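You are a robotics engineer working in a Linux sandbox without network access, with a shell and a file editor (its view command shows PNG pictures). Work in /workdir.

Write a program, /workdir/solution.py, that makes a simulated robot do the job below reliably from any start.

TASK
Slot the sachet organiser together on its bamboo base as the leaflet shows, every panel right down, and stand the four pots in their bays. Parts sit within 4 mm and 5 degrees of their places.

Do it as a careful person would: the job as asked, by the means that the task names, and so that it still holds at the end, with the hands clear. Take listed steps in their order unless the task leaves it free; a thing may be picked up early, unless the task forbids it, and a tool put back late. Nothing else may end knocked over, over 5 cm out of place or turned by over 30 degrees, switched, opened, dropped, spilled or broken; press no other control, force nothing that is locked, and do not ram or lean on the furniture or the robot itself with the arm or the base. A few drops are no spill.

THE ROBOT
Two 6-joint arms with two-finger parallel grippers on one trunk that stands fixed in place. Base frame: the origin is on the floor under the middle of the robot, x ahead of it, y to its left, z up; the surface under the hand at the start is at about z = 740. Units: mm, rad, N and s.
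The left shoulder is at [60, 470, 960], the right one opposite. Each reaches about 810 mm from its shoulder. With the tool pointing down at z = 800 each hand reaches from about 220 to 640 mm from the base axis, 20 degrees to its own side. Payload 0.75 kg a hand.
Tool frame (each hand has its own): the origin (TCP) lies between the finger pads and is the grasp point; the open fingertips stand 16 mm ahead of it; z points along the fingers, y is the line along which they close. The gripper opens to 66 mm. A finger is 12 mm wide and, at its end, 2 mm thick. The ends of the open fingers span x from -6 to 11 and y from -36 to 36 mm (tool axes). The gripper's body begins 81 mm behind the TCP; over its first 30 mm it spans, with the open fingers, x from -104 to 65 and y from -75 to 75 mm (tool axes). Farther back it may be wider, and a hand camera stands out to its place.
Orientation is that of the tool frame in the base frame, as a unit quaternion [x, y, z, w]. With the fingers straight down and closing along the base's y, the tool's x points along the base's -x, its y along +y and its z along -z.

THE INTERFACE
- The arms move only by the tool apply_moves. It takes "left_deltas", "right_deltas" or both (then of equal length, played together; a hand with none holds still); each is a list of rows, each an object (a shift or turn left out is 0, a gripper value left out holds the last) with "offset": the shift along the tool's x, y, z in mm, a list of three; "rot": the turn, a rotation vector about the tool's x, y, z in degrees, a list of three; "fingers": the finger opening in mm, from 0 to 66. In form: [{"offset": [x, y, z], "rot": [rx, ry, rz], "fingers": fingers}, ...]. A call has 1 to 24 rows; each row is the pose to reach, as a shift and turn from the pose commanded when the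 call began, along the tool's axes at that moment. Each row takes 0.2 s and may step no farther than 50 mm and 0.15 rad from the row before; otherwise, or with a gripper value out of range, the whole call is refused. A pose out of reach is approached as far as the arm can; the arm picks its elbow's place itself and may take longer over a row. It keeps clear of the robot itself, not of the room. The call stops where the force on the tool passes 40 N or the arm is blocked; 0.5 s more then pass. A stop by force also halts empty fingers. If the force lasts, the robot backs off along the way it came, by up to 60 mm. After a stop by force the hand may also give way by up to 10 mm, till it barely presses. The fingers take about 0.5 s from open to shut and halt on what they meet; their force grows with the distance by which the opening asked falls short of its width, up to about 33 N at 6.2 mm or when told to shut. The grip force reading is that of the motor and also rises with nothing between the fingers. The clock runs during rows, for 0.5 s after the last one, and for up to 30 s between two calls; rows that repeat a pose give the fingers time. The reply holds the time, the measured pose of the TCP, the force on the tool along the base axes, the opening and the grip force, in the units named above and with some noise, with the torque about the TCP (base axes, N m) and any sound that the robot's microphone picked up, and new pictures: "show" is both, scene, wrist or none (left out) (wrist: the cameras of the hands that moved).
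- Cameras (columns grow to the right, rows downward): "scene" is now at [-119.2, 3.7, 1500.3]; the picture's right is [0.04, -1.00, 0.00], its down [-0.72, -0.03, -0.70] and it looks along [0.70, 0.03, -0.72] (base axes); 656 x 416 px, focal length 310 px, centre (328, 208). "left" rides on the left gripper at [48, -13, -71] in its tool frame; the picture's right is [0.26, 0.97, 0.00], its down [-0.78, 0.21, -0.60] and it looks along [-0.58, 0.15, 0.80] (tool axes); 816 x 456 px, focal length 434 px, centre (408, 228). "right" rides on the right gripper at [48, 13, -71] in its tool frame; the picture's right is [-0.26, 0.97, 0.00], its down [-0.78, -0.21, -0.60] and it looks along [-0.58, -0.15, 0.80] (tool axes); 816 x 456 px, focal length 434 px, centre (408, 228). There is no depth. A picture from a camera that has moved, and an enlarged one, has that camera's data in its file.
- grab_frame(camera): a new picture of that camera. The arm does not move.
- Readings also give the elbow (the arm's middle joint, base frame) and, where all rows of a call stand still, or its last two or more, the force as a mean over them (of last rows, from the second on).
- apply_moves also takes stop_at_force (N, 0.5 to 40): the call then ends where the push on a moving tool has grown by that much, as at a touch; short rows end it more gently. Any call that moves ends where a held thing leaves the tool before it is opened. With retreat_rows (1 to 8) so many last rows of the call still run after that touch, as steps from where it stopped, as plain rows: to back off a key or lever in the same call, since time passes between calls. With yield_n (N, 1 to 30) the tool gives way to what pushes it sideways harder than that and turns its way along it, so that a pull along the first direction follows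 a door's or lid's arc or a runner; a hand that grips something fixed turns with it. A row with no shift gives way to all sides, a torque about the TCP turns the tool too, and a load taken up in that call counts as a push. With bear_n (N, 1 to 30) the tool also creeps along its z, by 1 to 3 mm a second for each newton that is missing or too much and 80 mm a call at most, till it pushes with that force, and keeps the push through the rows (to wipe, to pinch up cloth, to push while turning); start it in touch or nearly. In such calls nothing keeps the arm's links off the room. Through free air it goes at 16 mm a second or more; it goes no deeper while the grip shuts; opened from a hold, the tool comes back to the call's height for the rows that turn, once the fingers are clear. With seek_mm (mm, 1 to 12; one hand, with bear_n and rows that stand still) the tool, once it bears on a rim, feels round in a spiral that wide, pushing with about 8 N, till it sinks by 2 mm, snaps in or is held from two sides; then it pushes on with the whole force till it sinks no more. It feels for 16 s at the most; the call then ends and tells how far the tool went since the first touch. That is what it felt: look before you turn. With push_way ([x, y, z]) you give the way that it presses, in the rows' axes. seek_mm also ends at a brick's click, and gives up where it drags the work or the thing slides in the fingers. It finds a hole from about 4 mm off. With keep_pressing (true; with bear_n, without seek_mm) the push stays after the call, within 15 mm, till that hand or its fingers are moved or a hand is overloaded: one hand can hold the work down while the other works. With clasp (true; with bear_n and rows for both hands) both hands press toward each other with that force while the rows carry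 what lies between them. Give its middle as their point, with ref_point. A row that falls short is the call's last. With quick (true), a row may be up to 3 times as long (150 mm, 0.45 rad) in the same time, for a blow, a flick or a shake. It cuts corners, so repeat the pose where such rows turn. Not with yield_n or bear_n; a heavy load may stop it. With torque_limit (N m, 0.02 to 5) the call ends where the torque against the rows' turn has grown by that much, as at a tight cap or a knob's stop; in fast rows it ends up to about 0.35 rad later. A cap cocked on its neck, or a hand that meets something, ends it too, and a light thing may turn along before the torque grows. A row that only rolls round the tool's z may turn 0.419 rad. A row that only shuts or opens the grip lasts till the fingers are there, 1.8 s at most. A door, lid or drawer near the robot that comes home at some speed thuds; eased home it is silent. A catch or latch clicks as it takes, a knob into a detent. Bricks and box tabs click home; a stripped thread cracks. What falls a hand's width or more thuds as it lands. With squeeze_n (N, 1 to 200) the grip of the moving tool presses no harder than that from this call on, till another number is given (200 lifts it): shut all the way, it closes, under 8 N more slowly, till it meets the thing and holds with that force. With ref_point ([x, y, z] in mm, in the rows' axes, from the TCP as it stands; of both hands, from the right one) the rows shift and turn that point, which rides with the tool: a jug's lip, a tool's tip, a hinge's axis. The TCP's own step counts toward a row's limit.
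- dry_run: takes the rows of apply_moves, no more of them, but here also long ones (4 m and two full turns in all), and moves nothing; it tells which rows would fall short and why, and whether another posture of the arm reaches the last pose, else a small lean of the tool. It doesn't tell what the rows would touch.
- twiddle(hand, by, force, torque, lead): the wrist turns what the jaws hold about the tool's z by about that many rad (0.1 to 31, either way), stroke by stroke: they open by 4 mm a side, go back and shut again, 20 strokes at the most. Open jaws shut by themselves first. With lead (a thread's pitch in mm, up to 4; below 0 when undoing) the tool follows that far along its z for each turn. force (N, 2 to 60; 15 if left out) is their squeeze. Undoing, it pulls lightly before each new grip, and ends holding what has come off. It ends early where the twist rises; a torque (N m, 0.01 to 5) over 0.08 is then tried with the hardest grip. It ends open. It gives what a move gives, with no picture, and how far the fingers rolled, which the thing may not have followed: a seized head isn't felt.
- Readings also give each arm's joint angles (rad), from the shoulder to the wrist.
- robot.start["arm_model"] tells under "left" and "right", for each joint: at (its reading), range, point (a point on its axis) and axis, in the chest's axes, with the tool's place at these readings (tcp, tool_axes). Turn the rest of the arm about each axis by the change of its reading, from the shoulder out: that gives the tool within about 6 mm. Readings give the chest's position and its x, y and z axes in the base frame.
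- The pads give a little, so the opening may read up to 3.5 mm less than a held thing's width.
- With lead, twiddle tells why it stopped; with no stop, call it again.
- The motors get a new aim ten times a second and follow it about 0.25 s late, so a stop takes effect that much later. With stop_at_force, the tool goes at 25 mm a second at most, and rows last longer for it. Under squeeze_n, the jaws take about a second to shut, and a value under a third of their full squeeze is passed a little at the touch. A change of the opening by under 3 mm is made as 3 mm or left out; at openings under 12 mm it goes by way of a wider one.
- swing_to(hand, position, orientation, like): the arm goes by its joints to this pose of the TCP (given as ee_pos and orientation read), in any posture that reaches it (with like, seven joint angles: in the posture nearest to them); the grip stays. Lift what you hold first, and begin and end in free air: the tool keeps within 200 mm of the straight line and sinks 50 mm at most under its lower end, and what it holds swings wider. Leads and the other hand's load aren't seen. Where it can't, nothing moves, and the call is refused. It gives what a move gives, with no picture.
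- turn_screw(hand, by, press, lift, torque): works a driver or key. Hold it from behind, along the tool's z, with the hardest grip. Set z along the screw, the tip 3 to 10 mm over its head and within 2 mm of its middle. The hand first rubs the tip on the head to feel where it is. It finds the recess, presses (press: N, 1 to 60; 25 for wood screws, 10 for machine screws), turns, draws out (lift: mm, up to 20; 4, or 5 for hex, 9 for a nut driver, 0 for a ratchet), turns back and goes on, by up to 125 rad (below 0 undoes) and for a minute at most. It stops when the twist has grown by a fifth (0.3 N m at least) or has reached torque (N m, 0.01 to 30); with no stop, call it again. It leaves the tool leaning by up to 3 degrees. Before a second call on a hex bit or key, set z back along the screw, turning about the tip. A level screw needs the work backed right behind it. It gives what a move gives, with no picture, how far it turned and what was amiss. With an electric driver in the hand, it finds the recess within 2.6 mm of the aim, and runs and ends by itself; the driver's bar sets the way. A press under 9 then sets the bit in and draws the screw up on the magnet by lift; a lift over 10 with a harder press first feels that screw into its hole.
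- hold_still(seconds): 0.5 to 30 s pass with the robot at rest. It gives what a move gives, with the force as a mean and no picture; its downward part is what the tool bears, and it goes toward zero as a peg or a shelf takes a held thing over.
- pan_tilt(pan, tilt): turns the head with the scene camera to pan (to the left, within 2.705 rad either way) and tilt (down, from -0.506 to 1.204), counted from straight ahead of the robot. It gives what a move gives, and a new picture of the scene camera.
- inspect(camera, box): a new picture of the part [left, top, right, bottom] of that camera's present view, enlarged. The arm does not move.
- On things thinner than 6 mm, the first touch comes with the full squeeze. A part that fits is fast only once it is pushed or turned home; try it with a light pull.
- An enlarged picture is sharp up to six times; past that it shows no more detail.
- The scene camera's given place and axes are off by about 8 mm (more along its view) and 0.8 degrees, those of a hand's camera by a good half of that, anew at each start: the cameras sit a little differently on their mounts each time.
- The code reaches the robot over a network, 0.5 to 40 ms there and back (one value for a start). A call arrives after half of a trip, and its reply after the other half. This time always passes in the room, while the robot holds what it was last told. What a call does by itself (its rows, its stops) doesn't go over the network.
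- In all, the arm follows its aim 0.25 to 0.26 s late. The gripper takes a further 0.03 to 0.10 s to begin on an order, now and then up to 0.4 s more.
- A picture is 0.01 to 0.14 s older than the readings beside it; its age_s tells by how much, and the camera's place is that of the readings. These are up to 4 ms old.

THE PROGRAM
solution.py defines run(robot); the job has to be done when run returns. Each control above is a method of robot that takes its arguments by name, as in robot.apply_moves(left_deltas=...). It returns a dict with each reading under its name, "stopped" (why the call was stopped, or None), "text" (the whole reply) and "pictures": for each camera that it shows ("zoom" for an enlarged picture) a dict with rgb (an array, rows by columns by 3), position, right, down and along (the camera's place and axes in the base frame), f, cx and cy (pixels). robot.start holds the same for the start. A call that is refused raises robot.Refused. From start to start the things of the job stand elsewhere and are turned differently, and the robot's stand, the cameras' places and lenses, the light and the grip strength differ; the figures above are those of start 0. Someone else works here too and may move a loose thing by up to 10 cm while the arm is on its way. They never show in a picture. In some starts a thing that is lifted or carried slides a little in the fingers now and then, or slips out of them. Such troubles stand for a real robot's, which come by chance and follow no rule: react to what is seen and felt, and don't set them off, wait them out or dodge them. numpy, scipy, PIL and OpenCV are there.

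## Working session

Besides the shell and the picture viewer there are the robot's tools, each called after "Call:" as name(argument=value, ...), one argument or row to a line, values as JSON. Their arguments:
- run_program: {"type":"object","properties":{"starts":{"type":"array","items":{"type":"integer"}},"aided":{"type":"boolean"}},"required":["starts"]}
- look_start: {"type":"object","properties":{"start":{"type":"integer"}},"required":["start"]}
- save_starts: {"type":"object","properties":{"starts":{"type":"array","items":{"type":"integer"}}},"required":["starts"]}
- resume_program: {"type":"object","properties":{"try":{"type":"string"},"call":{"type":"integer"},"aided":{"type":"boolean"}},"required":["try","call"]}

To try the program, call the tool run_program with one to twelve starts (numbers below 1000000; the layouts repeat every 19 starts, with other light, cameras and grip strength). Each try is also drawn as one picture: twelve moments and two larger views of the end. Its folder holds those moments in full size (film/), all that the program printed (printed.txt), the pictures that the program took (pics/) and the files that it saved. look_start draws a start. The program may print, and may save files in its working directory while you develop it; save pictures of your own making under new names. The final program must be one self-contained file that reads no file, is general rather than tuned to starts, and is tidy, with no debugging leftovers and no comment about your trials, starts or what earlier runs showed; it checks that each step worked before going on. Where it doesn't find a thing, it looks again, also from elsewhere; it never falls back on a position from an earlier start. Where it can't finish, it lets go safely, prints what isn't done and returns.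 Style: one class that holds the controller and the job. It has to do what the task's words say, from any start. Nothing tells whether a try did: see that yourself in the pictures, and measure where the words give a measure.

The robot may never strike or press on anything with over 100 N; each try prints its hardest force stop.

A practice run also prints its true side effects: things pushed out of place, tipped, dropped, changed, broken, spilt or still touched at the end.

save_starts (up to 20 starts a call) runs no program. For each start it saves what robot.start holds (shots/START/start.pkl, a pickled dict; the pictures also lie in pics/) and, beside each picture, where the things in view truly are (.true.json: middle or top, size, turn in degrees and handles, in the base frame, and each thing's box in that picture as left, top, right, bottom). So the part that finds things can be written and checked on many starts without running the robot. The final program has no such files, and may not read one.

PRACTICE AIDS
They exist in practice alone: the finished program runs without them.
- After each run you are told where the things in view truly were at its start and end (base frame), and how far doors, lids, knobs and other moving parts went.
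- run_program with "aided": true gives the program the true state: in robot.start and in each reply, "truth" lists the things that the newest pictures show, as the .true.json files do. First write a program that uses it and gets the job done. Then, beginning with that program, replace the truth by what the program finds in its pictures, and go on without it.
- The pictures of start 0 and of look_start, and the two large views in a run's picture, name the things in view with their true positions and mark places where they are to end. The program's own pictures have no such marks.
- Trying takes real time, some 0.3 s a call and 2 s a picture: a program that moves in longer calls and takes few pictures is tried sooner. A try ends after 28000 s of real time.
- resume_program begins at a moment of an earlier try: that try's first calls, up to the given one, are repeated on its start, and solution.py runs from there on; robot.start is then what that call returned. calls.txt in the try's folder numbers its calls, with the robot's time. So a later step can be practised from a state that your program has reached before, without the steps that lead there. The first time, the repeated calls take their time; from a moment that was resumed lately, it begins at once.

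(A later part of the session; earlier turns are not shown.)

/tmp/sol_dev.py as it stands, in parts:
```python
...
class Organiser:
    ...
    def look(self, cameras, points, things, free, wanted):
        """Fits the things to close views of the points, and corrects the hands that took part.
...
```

```bash
cd /workdir && cat > t43.py <<'E'
import re,glob,numpy as np
np.set_printoptions(precision=1,suppress=True,linewidth=200)
n=0
for f in sorted(glob.glob('runs/0*/log.txt')):
    if f[5:8] not in('016','017','018','021','026','025'): continue
    last=''
    for l in open(f):
        m=re.match(r'\[(\d+) \d+s\] look(-WIDE)? (.{1,6}?) \[(.*?)\](?: (.{1,6}?) \[(.*?)\])?',l)
        if ' grip ' in l: last=l.split()[3:6]; first=True
        if 'TROUBLE' in l: last=''
        if m and last:
            if m[6]:
                t=np.array(m[6].split(),float); n+=first
                if np.linalg.norm(t[:3])>5 or np.abs(t[3:]).max()>35: print(f[5:16],m[1],last[:2],'first' if first else '',t,m[2] or '')
            elif first and m[3][:4] not in('base','divi','wall'):
                t=np.array(m[4].split(),float); n+=1
                if np.linalg.norm(t[:3])>4: print(f[5:16],m[1],last[:2],'setdown',t,m[2] or '')
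            first=False
print(n)
E
python3 t43.py | cut -c1-110 | head -60
```

```text
016_start5/ 403 ['right', 'blue']  [-5.9  0.8 -5.1  3.9 31.4 -1.3] 
016_start5/ 487 ['left', 'green'] first [ 0.9 -0.  -5.7  0.1 -4.2  0.4] 
016_start6/ 174 ['left', 'divider'] first [  5.    0.1  -4.4   0.7 -44.    0.8] 
016_start6/ 277 ['left', 'divider'] first [  4.   -0.   -0.2   0.3 -36.8   0.9] 
017_start10 120 ['left', 'divider'] first [  3.8  -0.   -3.4   0.3 -33.1   1.9] 
017_start10 144 ['left', 'divider'] first [  14.    -0.9  -15.8   -3.8 -113.1   -0.4] -WIDE
017_start10 297 ['right', 'low'] first [-1.6 -0.3 -5.2 -1.5 22.1 -2.3] 
017_start13 285 ['right', 'tall'] first [-3.9 -0.5 -5.5  0.1 37.4 -1.8] 
017_start15 154 ['left', 'divider'] first [  4.6  -0.1  -4.   -0.5 -40.2   0.9] 
017_start15 178 ['left', 'divider'] first [  9.1  -0.3 -17.9  -1.8 -61.3   2.1] -WIDE
017_start8/ 150 ['left', 'divider'] first [  4.1  -0.1  -4.2  -1.2 -38.2   2.5] 
017_start8/ 427 ['right', 'red'] first [ 0.7 -0.7 -6.2 -3.2 -2.5 -5. ] 
017_start9/ 185 ['left', 'divider'] first [  1.3  -0.5  -4.9  -5.3 -50.1   2.3] 
017_start9/ 191 ['left', 'divider']  [-1.1  2.6 -4.5 24.3  8.6  2.4] 
017_start9/ 235 ['left', 'divider'] first [  2.   -0.  -12.4   1.2  -2.    1.5] 
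018_start38 87 ['right', 'red'] setdown [ 0.9 -6.3  0.   0.   0.   1.5] 
021_start46 152 ['left', 'divider'] first [  5.6   0.1  -4.6   0.2 -42.9   2.8] 
021_start46 325 ['right', 'tall'] first [-4.9 -0.4 -5.5 -0.1 40.7 -2.4] 
021_start47 219 ['left', 'divider'] first [  1.3  -0.1 -13.6   0.   -2.4   1.5] -WIDE
021_start47 312 ['right', 'tall'] first [ -2.7   0.2 -19.4   3.2  20.1  -0.4] -WIDE
021_start47 618 ['left', 'yellow'] first [ 0.3 -0.1 -6.3 -2.4 -1.8 -0.6] 
021_start48 349 ['right', 'low'] setdown [ 3.7  8.4  3.1 62.5  9.4 -1.7] 
021_start51 661 ['left', 'green']  [ 1.  -0.9 -5.3 -5.1 -5.4 -1.3] 
021_start54 273 ['left', 'divider'] first [  3.8  -0.1  -3.3  -0.1 -33.9   0.6] 
021_start54 298 ['left', 'divider'] first [ 15.3   0.5 -20.1   3.9 -48.1   0.7] -WIDE
021_start54 405 ['left', 'tall'] first [ 0.7  0.1  5.4 -0.6  1.6  2.6] 
021_start54 541 ['left', 'red'] first [-0.7 -0.3 -5.6 -1.7 -1.2  0.9] 
021_start55 72 ['left', 'green'] setdown [0.6 4.5 0.  0.  0.  0.9] 
021_start55 206 ['left', 'divider'] first [  7.8   0.2 -20.7   1.4 -47.9   1.2] -WIDE
021_start55 363 ['right', 'divider'] first [-4.2  0.3  3.3  0.5  6.4 -2.5] 
021_start55 601 ['right', 'red'] first [ 0.4 -0.9 -5.8 -4.9 -0.9 -4.4] 
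025_start75 284 ['left', 'divider'] first [  4.5  -0.1  -4.1   0.4 -45.3   1.6] 
025_start75 363 ['right', 'tall'] first [-16.2   0.5  -1.5   1.5  -2.8  -1. ] -WIDE
025_start75 460 ['left', 'tall']  [-7.5  1.3  0.1  8.5  0.9  2.2] 
025_start75 467 ['left', 'tall']  [-6.6 -0.6 -1.  -4.8  9.   0.3] 
025_start75 482 ['left', 'tall']  [ -3.6  -4.8  -4.7 -22.5  44.5 -19.5] -WIDE
025_start76 287 ['left', 'divider'] first [  5.4  -0.1  -5.5  -0.5 -57.3   1.7] 
025_start76 311 ['left', 'divider'] first [  7.8  -0.1 -12.7   0.2 -61.3   0.7] 
025_start76 423 ['right', 'notched'] first [  1.    0.5 -13.3   1.3  -7.7  -4.8] -WIDE
025_start77 221 ['left', 'divider'] first [  4.3   0.   -3.5  -0.2 -39.1   1.1] 
025_start77 246 ['left', 'divider'] first [  5.4  -0.   -3.8  -0.8 -41.    0.9] 
025_start78 589 ['left', 'yellow'] first [ 0.7  0.1 -6.3  2.7 -3.6  2.3] 
025_start78 604 ['left', 'yellow']  [  3.2   5.2  -1.1  28.7 -14.6  12.6] 
025_start80 342 ['right', 'notched'] first [-1.4 -0.3 -4.9 -3.2 31.4 -1.2] 
026_start84 162 ['left', 'yellow'] setdown [-4.6  0.1  0.   0.   0.  -8.8] 
026_start84 221 ['left', 'divider'] first [  11.2    0.1  -10.    -0.2 -103.2   -0.2] 
026_start84 471 ['right', 'notched'] first [-2.  -0.8 -4.9  0.2 39.1 -4.1] 
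026_start86 283 ['left', 'divider'] first [  1.5   0.1 -11.8   1.5  -4.1   0.8] 
026_start86 512 ['right', 'blue'] first [ 0.2 -0.4 -6.  -1.9 -1.4 -3.2] 
026_start87 179 ['left', 'divider'] first [  3.4  -0.   -3.5   0.3 -36.7   1.2] 
026_start87 212 ['left', 'divider'] first [ -0.1  -1.5 -20.1 -11.8 -45.8  -4.7] -WIDE
026_start87 313 ['right', 'low'] first [-4.7 -0.2 -5.  -1.7 48.9 -2.5] 
026_start87 502 ['right', 'red']  [ 0.2  0.3 -6.4  1.8 -1.  -1.5] 
026_start88 95 ['right', 'red'] setdown [ 0.2 -4.6  0.   0.   0.   0.6] 
026_start88 386 ['right', 'low'] first [-2.4 -0.4 -5.9 -2.5 28.9 -1.6] 
026_start90 184 ['left', 'divider'] first [  6.7   0.1 -11.4   1.2 -65.1   2.4] 
026_start90 210 ['left', 'divider'] first [ 2.   0.  -9.9  0.2  0.4  2.5] 
026_start90 322 ['right', 'tall'] first [-2.5 -1.5 -7.1 -7.5 27.5 -6. ] 
026_start91 214 ['left', 'divider'] first [ 10.4   0.5 -20.9   3.4 -65.3   0.8] -WIDE
026_start91 301 ['right', 'tall'] first [-1.1 -0.2 -4.9  0.4 14.3 -1.2] 
```

```bash
cd /workdir; ls; wc -l src/*; tail -5 /tmp/syn_a.txt; tail -5 /tmp/syn_b.txt; grep -c . /tmp/syn_a.txt /tmp/syn_b.txt; grep -i trouble /tmp/syn_a.txt /tmp/syn_b.txt | head; ps aux | grep python | head
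```

```text
__pycache__
an1.py
cal.pkl
cfg.json
dev.py
devrun.py
dump.py
ed.py
ev.py
ev2.py
kin.py
lay.py
lg.py
lib0.py
mk.py
mont.py
ovm.py
pics
plot.py
rect.py
runs
shots
solution.py
src
start0
t1.py
t10.py
t11.py
t12.py
t13.py
t14.py
t15.py
t16.py
t17.py
t18.py
t19.py
t2.py
t20.py
t21.py
t22.py
t23.py
t24.py
t25.py
t26.py
t27.py
t28.py
t29.py
t3.py
t30.py
t31.py
t32.py
t33.py
t34.py
t35.py
t36.py
t37.py
t38.py
t39.py
t4.py
t40.py
t41.py
t42.py
t43.py
t5.py
t6.out
t6.py
t7.py
t8.py
t9.py
ta.py
ta2.py
tab.py
tb.py
tc.py
td.py
w0.py
w1.py
w2.py
x1.py
x2.py
x3.py
x4.py
x5.py
x6.py
x7.py
    87 src/a_head.py
    85 src/b_geom.py
   184 src/c_shapes.py
   216 src/d_fit.py
   188 src/e_arm.py
   210 src/f_look.py
    99 src/g_path.py
   179 src/h_plan.py
   252 src/i_move.py
   155 src/j_fallen.py
   118 src/k_relay.py
   126 src/z_job.py
  1899 total
30 57s tab 277 [532. 123.] > [382.  83.] -91 grips 17 max c7.1 
31 49s tab 232 [436.  32.] > [376.  52.] -112 grips 15 max c10.2 
32 57s tab 234 [442. 104.] > [342.  74.] -96 grips 17 max c5.4 
33 52s tab 234 [483. 100.] > [333.  90.] -91 grips 17 max c6.7 
34 53s tab 282 [506.  53.] > [396.  63.] -97 grips 17 max c6.8 
80 69s tab 266 [544. 130.] > [364.  90.] -89 grips 17 max c6.5 
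81 48s tab 282 [551.  74.] > [411.  54.] -105 grips 17 max c6.6 
82 51s tab 273 [536. 194.] > [366. 164.] -89 grips 17 max c9.1 
83 50s tab 237 [511. 147.] > [341. 117.] -92 grips 17 max c7.1 
84 43s tab 293 [562.  50.] > [432.  50.] -110 grips 15 max c12.4 
/tmp/syn_a.txt:35
/tmp/syn_b.txt:35
agent     9255  0.0  0.0   4320  2664 ?        S    04:41   0:00 grep python
```

```bash
cd /workdir; cat src/a_head.py src/b_geom.py src/c_shapes.py src/e_arm.py
```

```text
"""Slots the sachet organiser together on its bamboo base and stands the four pots in their bays.

The program keeps a model of the table and the parts and fits its edges to the pictures. The same
fits calibrate the arms, whose readings are some degrees off. The base is drawn to where both arms
reach it, and every part is aligned over its place by two cameras before it is lowered.
Lengths are in mm, poses are 4 x 4 matrices, and a twist is (shift, rotation vector).
"""
from contextlib import suppress
from itertools import combinations, product, takewhile
from types import SimpleNamespace

import cv2
import numpy as np
from scipy.optimize import least_squares
from scipy.spatial import ConvexHull, KDTree
from scipy.spatial.transform import Rotation


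class Record(SimpleNamespace):
    """Named fields; two records are the same only if they are one object."""

    __eq__, __ne__, __hash__ = object.__eq__, object.__ne__, object.__hash__


HANDS = ("left", "right")
OTHER = {"left": "right", "right": "left"}
SIDE = {"left": 1, "right": -1}
TABLE_Z = 740.0
TABLE_SIZE = (700.0, 1200.0, 25.0)

# The parts. A panel's x runs along it, y through it and z up from the edge that rests on the base.
PITCH = 62.0
PANEL = 4.0
BASE_SIZE = (296.0, 168.0, 18.0)
GROOVE = (4.9, 111.0)
TAB = (110.0, 14.0, 3.0)
TAB_CORNER = np.array([TAB[0] / 2 - TAB[2], 0, -TAB[1]])
SLOT = (5.3, 2.4, 4.0)
DIVIDER = Record(length=152.0, front=40.0, back=97.0)
WALL_LENGTH = 276.0
WALLS = {"tall": (92.0, PITCH), "low": (69.0, 0.0), "notched": (46.0, -PITCH)}
NOTCH = (31.0, 22.0, 11.0)
POT = Record(width=55.0, height=118.0, radius=5.0, taper=0.965, label=104.0)
POT_COLOURS = ("yellow", "green", "blue", "red")
DIVIDER_HOLDER = Record(size=(190.0, 130.0, 18.0), pitch=38.0)
WALL_HOLDER = Record(size=(125.0, 290.0, 16.0), depth=12.0, slots={"notched": -40.0, "tall": 0.0, "low": 40.0})

# Colours as (log R/G, log B/G) in neutral light.
CHROMA = {"table": (-0.12, 0.06), "grey": (0.0, -0.01), "bamboo": (0.28, -0.48), "red": (0.8, -0.08),
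          "green": (-0.43, -0.35), "blue": (-0.33, 0.56), "yellow": (0.22, -0.8)}

# The gripper's fingers in the tool frame, for the finger on the +y side with its pad at y = 0.
FINGER_EDGES = (((4.5, 0, 16), (-4.5, 0, 16)), ((-4.83, -0.13, 16), (-19.1, 3.87, -24)),
                ((4.83, 1.7, 16), (10.91, 14.94, -14)))
FINGER_HULLS = (((5, 0, 16), (-5, 0, 16), (5, 2, 16), (-5, 2, 16), (-28, 6, -50), (16, 5, -40), (16, 27, -40),
                 (-22, 27, -45)),
                ((16, 5, -37), (16, 30, -38), (24, 5, -48), (24, 35, -46), (24, 35, -58), (24, 6, -58),
                 (-26, 33, -52), (-28, 6, -50), (14, 8, -78), (14, 38, -78), (-29, 8, -78), (-26, 38, -78)))
HAND_BOXES = (((-36, 24), (-77, 77), (-112, -78)), ((-32, 30), (-36, 36), (-215, -110)),
              ((20, 64), (-28, 28), (-105, -72)), ((-106, -30), (-28, 28), (-140, -90)))
ARM_RADIUS = 32.0
HAND_CORNERS = np.vstack([*FINGER_HULLS, *(list(product(*box)) for box in HAND_BOXES)])
TRUNK = Record(front=170.0, top=920.0)

# The arms: the wrist's reach from the shoulder, and the angles by which the joints sag and lag.
FULL_REACH, PLANNED_REACH, EASY_REACH, MIN_REACH = 603.0, 595.0, 560.0, 170.0
SAG_PER_LEVER = np.array([0, 3.9, 3.8, 4.5, 2.2, 0]) * 1e-5
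FRICTION = np.array([5, 1.4, 5.5, 2.2, 2.2, 4.5]) * 1e-3
FRICTION_PER_LEVER = np.array([0, 2.3, 1, 1, 1, 0]) * 1e-5
REVERSAL = 2.5e-3
ARM_ERROR_MEAN = np.r_[np.zeros(6), 3.7, 0, -1, np.zeros(9)]
ARM_ERROR_SPREAD = np.r_[np.full(6, 0.03), 0.7, 0.7, 1.5, np.full(3, 0.005), 12, 10, 3, 0.005, 0.005, 0.012]
OPEN = 66.0
FINGERTIP = 16.0
HOVER = 16.0
MISHAPS = 24
SEARCHES = 3
UP = np.array([0.0, 0.0, 1.0])

# What the fingers close on: a panel's faces, a pot, or the land between two grooves or slots.
FACE_GRIP = Record(width=PANEL, opening=20.0)
POT_GRIP = Record(width=POT.width, opening=OPEN)
LAND_GRIP = Record(width=PITCH - GROOVE[0], opening=PITCH - 2)


class Trouble(Exception):
    """A step did not work."""


def pose(x=0.0, y=0.0, z=0.0, yaw=0.0, pitch=0.0, roll=0.0):
    """A pose from a place and turns about z, then y, then x, in degrees."""
    T = np.eye(4)
    T[:3, :3] = Rotation.from_euler("ZYX", [yaw, pitch, roll], degrees=True).as_matrix()
    T[:3, 3] = x, y, z
    return T


def downward(x=0.0, y=0.0, z=0.0, yaw=0.0, tilt=0.0):
    """A tool pose with the fingers down, tilted toward the heading yaw, and the camera behind them."""
    return pose(x, y, z, yaw, 180 - tilt)


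def from_twist(twist):
    T = np.eye(4)
    T[:3, :3] = Rotation.from_rotvec(twist[3:]).as_matrix()
    T[:3, 3] = twist[:3]
    return T


def to_twist(T):
    return np.r_[T[:3, 3], Rotation.from_matrix(T[:3, :3]).as_rotvec()]


def inverse(T):
    out = np.eye(4)
    out[:3, :3] = T[:3, :3].T
    out[:3, 3] = -T[:3, :3].T @ T[:3, 3]
    return out


def transform(T, points):
    return np.asarray(points, float) @ T[:3, :3].T + T[:3, 3]


def shifted(T, shift):
    """The pose T moved along the world's axes."""
    out = T.copy()
    out[:3, 3] += shift
    return out


def between(A, B, share):
    """The pose that lies this share of the way from A to B."""
    return A @ from_twist(share * to_twist(inverse(A) @ B))


def heading(T):
    return bearing(T[:, 0])


def bearing(direction):
    return np.degrees(np.arctan2(direction[1], direction[0]))


def spread(x=0.0, y=0.0, z=0.0, roll=0.0, pitch=0.0, yaw=0.0):
    """Twists of one standard deviation, as columns; angles in degrees."""
    sigma = np.r_[x, y, z, np.radians([roll, pitch, yaw])]
    return np.diag(sigma)[:, sigma > 0]


def rectangle(length, width, radius=0.0, centre=(0.0, 0.0)):
    """An anticlockwise outline, with rounded corners if a radius is given."""
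    points = []
    for k, (sx, sy) in enumerate(((1, 1), (-1, 1), (-1, -1), (1, -1))):
        for a in np.radians(90 * k + np.linspace(0, 90, 7 if radius else 1)):
            points.append((sx * (length / 2 - radius) + radius * np.cos(a),
                           sy * (width / 2 - radius) + radius * np.sin(a)))
    return np.array(points) + centre


def hinge(axis, angle, point=np.zeros(3)):
    """A turn about an axis through a point."""
    K = np.array([[0, -axis[2], axis[1]], [axis[2], 0, -axis[0]], [-axis[1], axis[0], 0]])
    T = np.eye(4)
    T[:3, :3] += np.sin(angle) * K + (1 - np.cos(angle)) * K @ K
    T[:3, 3] = point - T[:3, :3] @ point
    return T


def angle_about(axis, a, b):
    """The turn about the axis that takes direction a toward direction b."""
    return np.arctan2(np.linalg.det([axis, a, b]), a @ b - (a @ axis) * (b @ axis))


class Organiser:
    """The controller and the job."""

    def __init__(self, robot):
        self.robot = robot
        self.random = np.random.default_rng(0)
        self.reading = {}
        self.head = self.new_camera("scene", None)
        self.hands = {name: self.new_hand(name) for name in HANDS}
        self.left, self.right = self.hands.values()
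        self.take_reading(robot.start)
        self.things, self.tried, self.prepared, self.arranged = [], [], False, False
        self.table = self.node("table", pose(600, 0, TABLE_Z), None, self.block_shape(TABLE_SIZE, "table"))
        grooves = [rectangle(*GROOVE, 0, (k * PITCH, 0)) for k in range(-2, 3)]
        self.base = self.board("base", BASE_SIZE, "bamboo", grooves)
        self.divider_holder = self.board("divider holder", DIVIDER_HOLDER.size, "grey")
        self.wall_holder = self.board("wall holder", WALL_HOLDER.size, "grey")
        self.boards = [self.base, self.divider_holder, self.wall_holder]
        self.dividers = [self.node("divider", pose(k * DIVIDER_HOLDER.pitch, yaw=90), self.divider_holder,
                                   self.divider_shape()) for k in range(2, -3, -1)]
        self.walls = [self.node(kind + " wall", pose(WALL_HOLDER.slots[kind], 0, -WALL_HOLDER.depth, 90),
                                self.wall_holder, self.wall_shape(kind)) for kind in WALLS]
        self.pots = [self.node(colour + " pot", pose(z=TABLE_Z), None, self.pot_shape(colour))
                     for colour in POT_COLOURS]
        self.parts = [*self.dividers, *self.walls, *self.pots]

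    def board(self, name, size, colour, grooves=()):
        """The base or a holder, lying on the table."""
        return self.node(name, pose(z=TABLE_Z + size[2], yaw=-90), None, self.block_shape(size, colour, grooves))

    # ------------------------------------------------------------------ shapes

    @staticmethod
    def edge(a, b, inner, outer, marking=False, step=1.0):
        """Samples of the edge from a to b between two faces with the given normals."""
        a, b = np.array(a, float), np.array(b, float)
        length = np.linalg.norm(b - a)
        count = max(1, int((length - 1.6) / step))
        along = 0.5 + (np.arange(count) - (count - 1) / 2) * step / length
        row = np.r_[(b - a) / length, inner, outer, marking]
        return np.c_[a + along[:, None] * (b - a), np.tile(row, (count, 1))]

    def rim(self, outline, z, up, marking=False, shortest=3.0):
        """The edges round a flat face whose material lies on the left of the outline."""
        edges = []
        for a, b in zip(outline, np.roll(outline, -1, axis=0)):
            d = b - a
            if np.hypot(*d) >= shortest:
                side = np.array([d[1], -d[0], 0]) / np.hypot(*d)
                edges.append(self.edge([*a, z], [*b, z], [0, 0, up], side, marking))
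        return edges

    def posts(self, outline, low, high, taper=1.0):
        """The upright edges of a prism whose foot is smaller by the factor taper."""
        d = np.roll(outline, -1, axis=0) - outline
        side = np.c_[d[:, 1], -d[:, 0], np.zeros(len(d))] / np.hypot(*d.T)[:, None]
        return [self.edge([*p * taper, low], [*p, high], side[k - 1], side[k]) for k, p in enumerate(outline)]

    @staticmethod
    def skin(outline, raster, low, high):
        """Points 4 mm apart on all faces of a prism, each with its normal."""
        flat = np.argwhere(raster[4::8, 4::8])[:, ::-1] * 4 + 2 + outline.min(axis=0)
        faces = [np.c_[flat, np.tile([z, 0, 0, up], (len(flat), 1))] for z, up in ((low, -1), (high, 1))]
        for a, d in zip(outline, np.roll(outline, -1, axis=0) - outline):
            length = np.hypot(*d)
            faces.append(np.reshape([[*a + d * s / length, z, d[1] / length, -d[0] / length, 0]
                                     for s in np.arange(2, length, 4) for z in np.arange(low + 2, high, 4)], (-1, 6)))
        return np.vstack(faces)

    def prism(self, outline, low, high, edges, colour, frame=np.eye(4)):
        """A shape: samples of its edges and faces, and a raster of its outline to tell what it hides."""
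        corner = outline.min(axis=0)
        raster = np.zeros((np.ptp(outline, axis=0)[::-1] * 2 + 2).astype(int), np.uint8)
        cv2.fillPoly(raster, [np.round((outline - corner) * 2).astype(np.int32)], 1)
        e, skin, R = np.vstack(edges), self.skin(outline, raster, low, high), frame[:3, :3]
        corners = np.vstack([np.c_[outline, np.full(len(outline), z)] for z in (low, high)])
        return Record(points=transform(frame, e[:, :3]), tangent=e[:, 3:6] @ R.T, inner=e[:, 6:9] @ R.T,
                      outer=e[:, 9:12] @ R.T, marking=e[:, 12] > 0, colour=colour, frame=frame, raster=raster,
                      low=np.r_[corner, low], high=np.r_[outline.max(axis=0), high],
                      corners=transform(frame, corners), skin=skin[:, :3] @ R.T, normals=skin[:, 3:] @ R.T,
                      middle=R @ np.vstack([skin[:, :3], corners]).mean(axis=0))

    def panel_shape(self, outline):
        outline = np.array(outline, float)
        edges = self.rim(outline, PANEL / 2, 1) + self.rim(outline, -PANEL / 2, -1)
        return self.prism(outline, -PANEL / 2, PANEL / 2, edges, "black", pose(roll=90))

    @staticmethod
    def divider_top(x):
        return DIVIDER.front + (DIVIDER.back - DIVIDER.front) * (x / DIVIDER.length + 0.5)

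    def divider_shape(self):
        end, tab, depth, cut = DIVIDER.length / 2, TAB[0] / 2, TAB[1], TAB[2]
        half, flare, mouth = SLOT[0] / 2, SLOT[1], SLOT[2]
        top = self.divider_top
        outline = [(-end, 0), (-tab, 0), (-tab, cut - depth), (cut - tab, -depth), (tab - cut, -depth),
                   (tab, cut - depth), (tab, 0), (end, 0), (end, top(end))]
        for height, x in WALLS.values():
            floor = height / 2 - 0.5
            outline += [(x + half + flare, top(x + half + flare)), (x + half, top(x + half) - mouth),
                        (x + half, floor), (x - half, floor),
                        (x - half, top(x - half) - mouth), (x - half - flare, top(x - half - flare))]
        return self.panel_shape(outline + [(-end, top(-end))])

    def wall_shape(self, kind):
        end, height = WALL_LENGTH / 2, WALLS[kind][0]
        half, flare, mouth = SLOT[0] / 2, SLOT[1], SLOT[2]
        outline = [(-end, 0)]
        for x in np.arange(-2, 3) * PITCH:
            outline += [(x - half - flare, 0), (x - half, mouth), (x - half, height / 2 + 0.5),
                        (x + half, height / 2 + 0.5), (x + half, mouth), (x + half + flare, 0)]
        outline += [(end, 0), (end, height)]
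        if kind == "notched":
            width, depth, radius = NOTCH
            for x in np.arange(1.5, -2, -1) * PITCH:
                round_end = rectangle(width, 2 * depth, radius, (x, height))[:13:-1]
                outline += [(x + width / 2, height), *round_end, (x - width / 2, height)]
        return self.panel_shape(outline + [(-end, height)])

    def block_shape(self, size, colour, grooves=()):
        """A board whose origin is the middle of its top."""
        outline = rectangle(*size[:2])
        edges = self.rim(outline, 0, 1, marking=colour != "grey")
        if colour != "table":
            edges += self.posts(outline, -size[2], 0) + self.rim(outline, -size[2], -1)
        for groove in grooves:
            edges += self.rim(groove[::-1], 0, 1, marking=True)
        return self.prism(outline, -size[2], 0, edges, colour)

    def pot_shape(self, colour):
        outline = rectangle(POT.width, POT.width, POT.radius)
        edges = self.rim(outline, POT.height, 1) + self.rim(outline * POT.taper, 0, -1)
        edges += self.posts(outline, 4, POT.height - 2, POT.taper)
        return self.prism(outline, 0, POT.height, edges, colour)

    def finger_shape(self, side):
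        """The outline of a fingertip as the hand's own camera sees it."""
        tip, inner, outer = np.array(FINGER_EDGES) * [1, side, 1]
        pad = [0, -side, 0]
        edges = [self.edge(*tip, pad, [0, 0, 1], True), self.edge(*inner, pad, [-1, 0, 0], True),
                 self.edge(*outer, [1, 0, 0], [0, side, 0], True)]
        return self.prism(rectangle(1, 1), 0, 0, edges, "black")

    # ------------------------------------------------------------------ the scene graph

    @staticmethod
    def node(name, T=np.eye(4), parent=None, shape=None):
        """A frame at the pose T on its parent; a part also notes whether it is in place, and failed searches."""
        return Record(name=name, T=T.copy(), parent=parent, shape=shape, done=False, missed=0)

    def place_of(self, node):
        """A node's pose in the world."""
        return node.T if node.parent is None else self.place_of(node.parent) @ node.T

    def attach(self, node, parent):
        """Makes a node ride on another one from where it now is."""
        T = self.place_of(node)
        node.parent, node.T = parent, T if parent is None else inverse(self.place_of(parent)) @ T

    def family(self, root):
        """The root and the parts that ride on it."""
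        return [root] + [part for part in self.parts if part.parent is root]

    def outline_of(self, things):
        """Points along the things' edges, in the world."""
        return np.vstack([np.empty((0, 3))] + [transform(self.place_of(thing), thing.shape.points[::3])
                                               for thing in things])

    def surface_of(self, things):
        """Points on the things' edges and faces, in the world."""
        return np.vstack([self.outline_of(things)] + [transform(self.place_of(thing), thing.shape.skin)
                                                      for thing in things])

    def surface_round(self, part):
        """Points on all things but this one and those that ride on it."""
        return self.surface_of([thing for thing in self.things if not self.rides_on(thing, part)])

    @staticmethod
    def rides_on(node, ancestor):
        while node is not None and node is not ancestor:
            node = node.parent
        return node is not None

    # ------------------------------------------------------------------ kinematics

    def new_hand(self, name):
        """The model and the state of one arm with its hand and camera."""
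        start = self.robot.start
        model = start["arm_model"][name]
        moving = [k for k, (low, high) in enumerate(model["range"]) if high > low]
        chest, home = pose(*start["chest position"]), pose(*model["tcp"])
        home[:3, :3] = Rotation.from_matrix(np.array(model["tool_axes"]).T).as_matrix()
        axes = np.array(model["axis"])[moving]
        tool = self.node("tool")
        hand = Record(name=name, moving=moving, at=np.array(model["at"])[moving], home=chest @ home,
                      limits=np.array(model["range"])[moving], points=transform(chest, model["point"])[moving],
                      axes=axes / np.linalg.norm(axes, axis=1)[:, None], tool=tool,
                      camera=self.new_camera(name, tool), held=None, hold=None, setbacks=0,
                      correction=np.eye(4), command=None, push=np.zeros(6), lag=np.zeros(6))
        read = pose(*start[name + "_ee_pos"])
        read[:3, :3] = Rotation.from_quat(start[name + "_orientation"]).as_matrix()
        hand.camera.T = inverse(read) @ hand.camera.T
        hand.wrist = transform(inverse(hand.home), hand.points[4])
        self.set_errors(hand, ARM_ERROR_MEAN)
        return hand

    @staticmethod
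    def set_errors(hand, errors):
        """Takes an arm's calibration: its joints' zeros, its tool's offset and its mount's offset."""
        shoulder = pose(*hand.points[1])
        hand.zero, hand.tip = errors[:6], from_twist(errors[6:12])
        hand.mount = shoulder @ from_twist(errors[12:]) @ inverse(shoulder)
        hand.shoulder = hand.points[1] + errors[12:15]

    @staticmethod
    def forward(hand, q):
        """The nominal tool pose at joint angles q, with the joints' places and axes."""
        T, points, axes = np.eye(4), [], []
        for axis, point, angle in zip(hand.axes, hand.points, q - hand.at):
            points.append(transform(T, point))
            axes.append(T[:3, :3] @ axis)
            T = T @ hinge(axis, angle, point)
        return T @ hand.home, np.array(points), np.array(axes)

    def jacobian(self, hand, q):
        """The tool's twist for a turn of each joint, as columns."""
        T, points, axes = self.forward(hand, q)
        return np.vstack([np.cross(axes, T[:3, 3] - points).T, axes.T])

    def tool_at(self, hand, q):
        """Where the tool truly is when the joints read q."""
        return hand.correction @ hand.mount @ self.forward(hand, q + hand.zero)[0] @ hand.tip

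    @staticmethod
    def joints_for(hand, T, reach=FULL_REACH):
        """The joint readings that truly put the tool at T, or None if it is out of reach."""
        T = inverse(hand.correction @ hand.mount) @ T @ inverse(hand.tip)
        a, (_, shoulder, elbow, _, home_wrist, _) = hand.axes, hand.points
        wrist = transform(T, hand.wrist) - shoulder
        upper, lower = elbow - shoulder, home_wrist - elbow
        if not MIN_REACH < np.linalg.norm(wrist) < reach:
            return None
        bend = (wrist @ wrist - upper @ upper - lower @ lower) / (2 * np.linalg.norm(upper) * np.linalg.norm(lower))
        turn = np.zeros(6)
        turn[0] = angle_about(a[0], home_wrist - shoulder, wrist)
        home_bend = angle_about(a[2], upper, lower)
        turn[2] = np.sign(home_bend) * np.arccos(bend) - home_bend
        waist, forearm = hinge(a[0], turn[0])[:3, :3], hinge(a[2], turn[2])[:3, :3]
        turn[1] = angle_about(a[1], upper + forearm @ lower, waist.T @ wrist)
        rest = (waist @ hinge(a[1], turn[1])[:3, :3] @ forearm).T @ T[:3, :3] @ hand.home[:3, :3].T
        home_bend = angle_about(a[4], a[3], a[5])
        turn[4] = np.sign(home_bend) * np.arccos(np.clip(a[3] @ rest @ a[5], -1, 1)) - home_bend
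        pitch = hinge(a[4], turn[4])[:3, :3]
        turn[3] = angle_about(a[3], pitch @ a[5], rest @ a[5])
        turn[5] = angle_about(a[5], a[4], (hinge(a[3], turn[3])[:3, :3] @ pitch).T @ rest @ a[4])
        q = (hand.at + turn - hand.zero + np.pi) % (2 * np.pi) - np.pi
        inside = ((q > hand.limits[:, 0] + 0.06) & (q < hand.limits[:, 1] - 0.06)).all()
        return q if inside and q[4] > 0.2 else None

    def take_reading(self, reply):
        """Updates the arms from a reply; the tool's place, which is read more finely, refines the joint angles."""
        reply = self.reading = {**self.reading, "stopped": None, **reply}
        for name, hand in self.hands.items():
            q = np.array(reply[name + "_joint angles"])[hand.moving]
            miss = np.array(reply[name + "_ee_pos"]) - self.forward(hand, q)[0][:3, 3]
            slope = self.jacobian(hand, q)[:3]
            hand.q = q + slope.T @ np.linalg.solve(slope @ slope.T + 100 ** 2 * np.eye(3), miss)
            hand.gap = reply[name + "_finger_gap"]
            hand.tool.T = self.tool_at(hand, hand.q)
            hand.links = self.forward(hand, hand.q)[1][[1, 2, 4]]

    # ------------------------------------------------------------------ moving an arm

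    def command_for(self, hand, q):
        """The pose to command so that the joints, which sag and lag, come to read q."""
        lever = self.jacobian(hand, q)[2]
        friction = FRICTION + FRICTION_PER_LEVER * np.abs(lever)
        return self.forward(hand, q + SAG_PER_LEVER * lever + friction * hand.lag + hand.push)[0]

    @staticmethod
    def relax(hand):
        """Lets the next move begin where the arm is, without the push that it may have had."""
        hand.aim, hand.lag, hand.push = hand.q, np.zeros(6), np.zeros(6)

    def take_command(self):
        """Makes both arms' commanded poses known, as a stop changes them, by commanding the poses that they hold."""
        for hand in self.hands.values():
            self.relax(hand)
            T = self.command_for(hand, hand.q)
            self.take_reading(self.robot.swing_to(hand=hand.name, position=T[:3, 3].tolist(),
                                                  orientation=Rotation.from_matrix(T[:3, :3]).as_quat().tolist()))
            hand.command, hand.aim = T, hand.q

    def drive(self, hand, path, fingers=None):
        """Leads the joints through a path, one entry a row."""
        commands = []
        for q in path:
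            hand.lag = np.clip(hand.lag + (q - hand.aim) / REVERSAL, -1, 1)
            hand.aim = q
            commands.append(self.command_for(hand, q))
        for first in range(0, len(commands), 24):
            rows = []
            for T in commands[first:first + 24]:
                twist = to_twist(inverse(hand.command) @ T)
                rows.append({"offset": twist[:3].tolist(), "rot": np.degrees(twist[3:]).tolist()})
                if fingers is not None:
                    rows[-1]["fingers"] = float(fingers)
            try:
                self.take_reading(self.robot.apply_moves(**{hand.name + "_deltas": rows}))
                stopped = self.reading["stopped"] or ("out of reach" in self.reading["text"] and "out of reach")
            except self.robot.Refused as refusal:
                stopped = refusal
            hand.command = T
            if stopped:
                self.take_command()
                raise Trouble(f"the {hand.name} arm was stopped: {stopped}")

    def follow(self, hand, corners, pace, fingers=None):
        """Drives along straight joint moves between the corners, at most pace mm a row, easing in and out."""
        path = np.vstack([np.linspace(a, b, 8, endpoint=False) for a, b in zip(corners, corners[1:])] + corners[-1:])
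        poses = [self.forward(hand, q)[0] for q in path]
        steps = np.array([to_twist(inverse(A) @ B) for A, B in zip(poses, poses[1:])])
        length = np.maximum(np.linalg.norm(steps[:, :3], axis=1), 330 * np.linalg.norm(steps[:, 3:], axis=1))
        length = np.r_[0, np.cumsum(length + 1e-6)]
        count = int(length[-1] / pace) + 3
        speed = np.minimum(3, np.minimum(np.arange(count) + 1, count - np.arange(count)))
        at = np.cumsum(speed) / speed.sum() * length[-1]
        self.drive(hand, np.array([np.interp(at, length, joint) for joint in path.T]).T, fingers)

    def reachable(self, hand, T):
        q = self.joints_for(hand, T)
        if q is None:
            raise Trouble(f"the {hand.name} hand cannot reach {T[:3, 3].round()}")
        return q

    def glide(self, hand, *poses, pace=8.0, fingers=None):
        """Moves the tool along straight lines through the poses."""
        poses = [self.tool_at(hand, hand.aim), *poses]
        corners = [self.reachable(hand, between(A, B, share))
                   for A, B in zip(poses, poses[1:]) for share in (0.25, 0.5, 0.75, 1)]
        self.follow(hand, [hand.aim] + corners, pace, fingers)

    def settle(self, hand, T, tolerance=(3, 2, 3), points=((0, 0, 0),), tries=4):
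        """Brings the tool to T in free air, until points that ride on it are within the tolerance.

        The tolerance holds along the fingers' pads, across them and upward. A joint that is asked for a
        tiny step sticks and then jumps too far. So the wrist is left as it is when nearly right, and
        the arm's joints make up for it by creeping.
        """
        goal, across = self.reachable(hand, T), T[:3, 1]
        scale = np.array([np.cross(across, UP), across, UP]).T / tolerance
        if np.abs(goal - hand.q).max() > 0.06:
            self.glide(hand, T, pace=6)
        for _ in range(tries):
            levers = np.array(points) @ hand.tool.T[:3, :3].T
            misses = transform(T, points) - hand.tool.T[:3, 3] - levers
            step = goal - hand.q
            if np.linalg.norm(misses @ scale, axis=1).max() < 1 and np.abs(step[3:]).max() < 0.014:
                break
            step[3:] *= np.abs(step[3:]) > 0.0055
            slope = self.jacobian(hand, hand.q)
            slope = slope[:3] + np.cross(slope[3:].T, levers.mean(axis=0)).T
            step[:3] = np.linalg.solve(slope[:, :3], misses.mean(axis=0) - slope[:, 3:] @ step[3:])
            hand.aim, hand.lag = hand.q, np.zeros(6)
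            self.drive(hand, [hand.q + step] * (3 if np.abs(step).max() > 2 * REVERSAL else 6))
            hand.push = np.clip(hand.push + 0.5 * (hand.aim - hand.q), -0.012, 0.012)
        self.relax(hand)

    def set_fingers(self, hand, opening):
        self.drive(hand, [hand.aim] * 4, opening)
```

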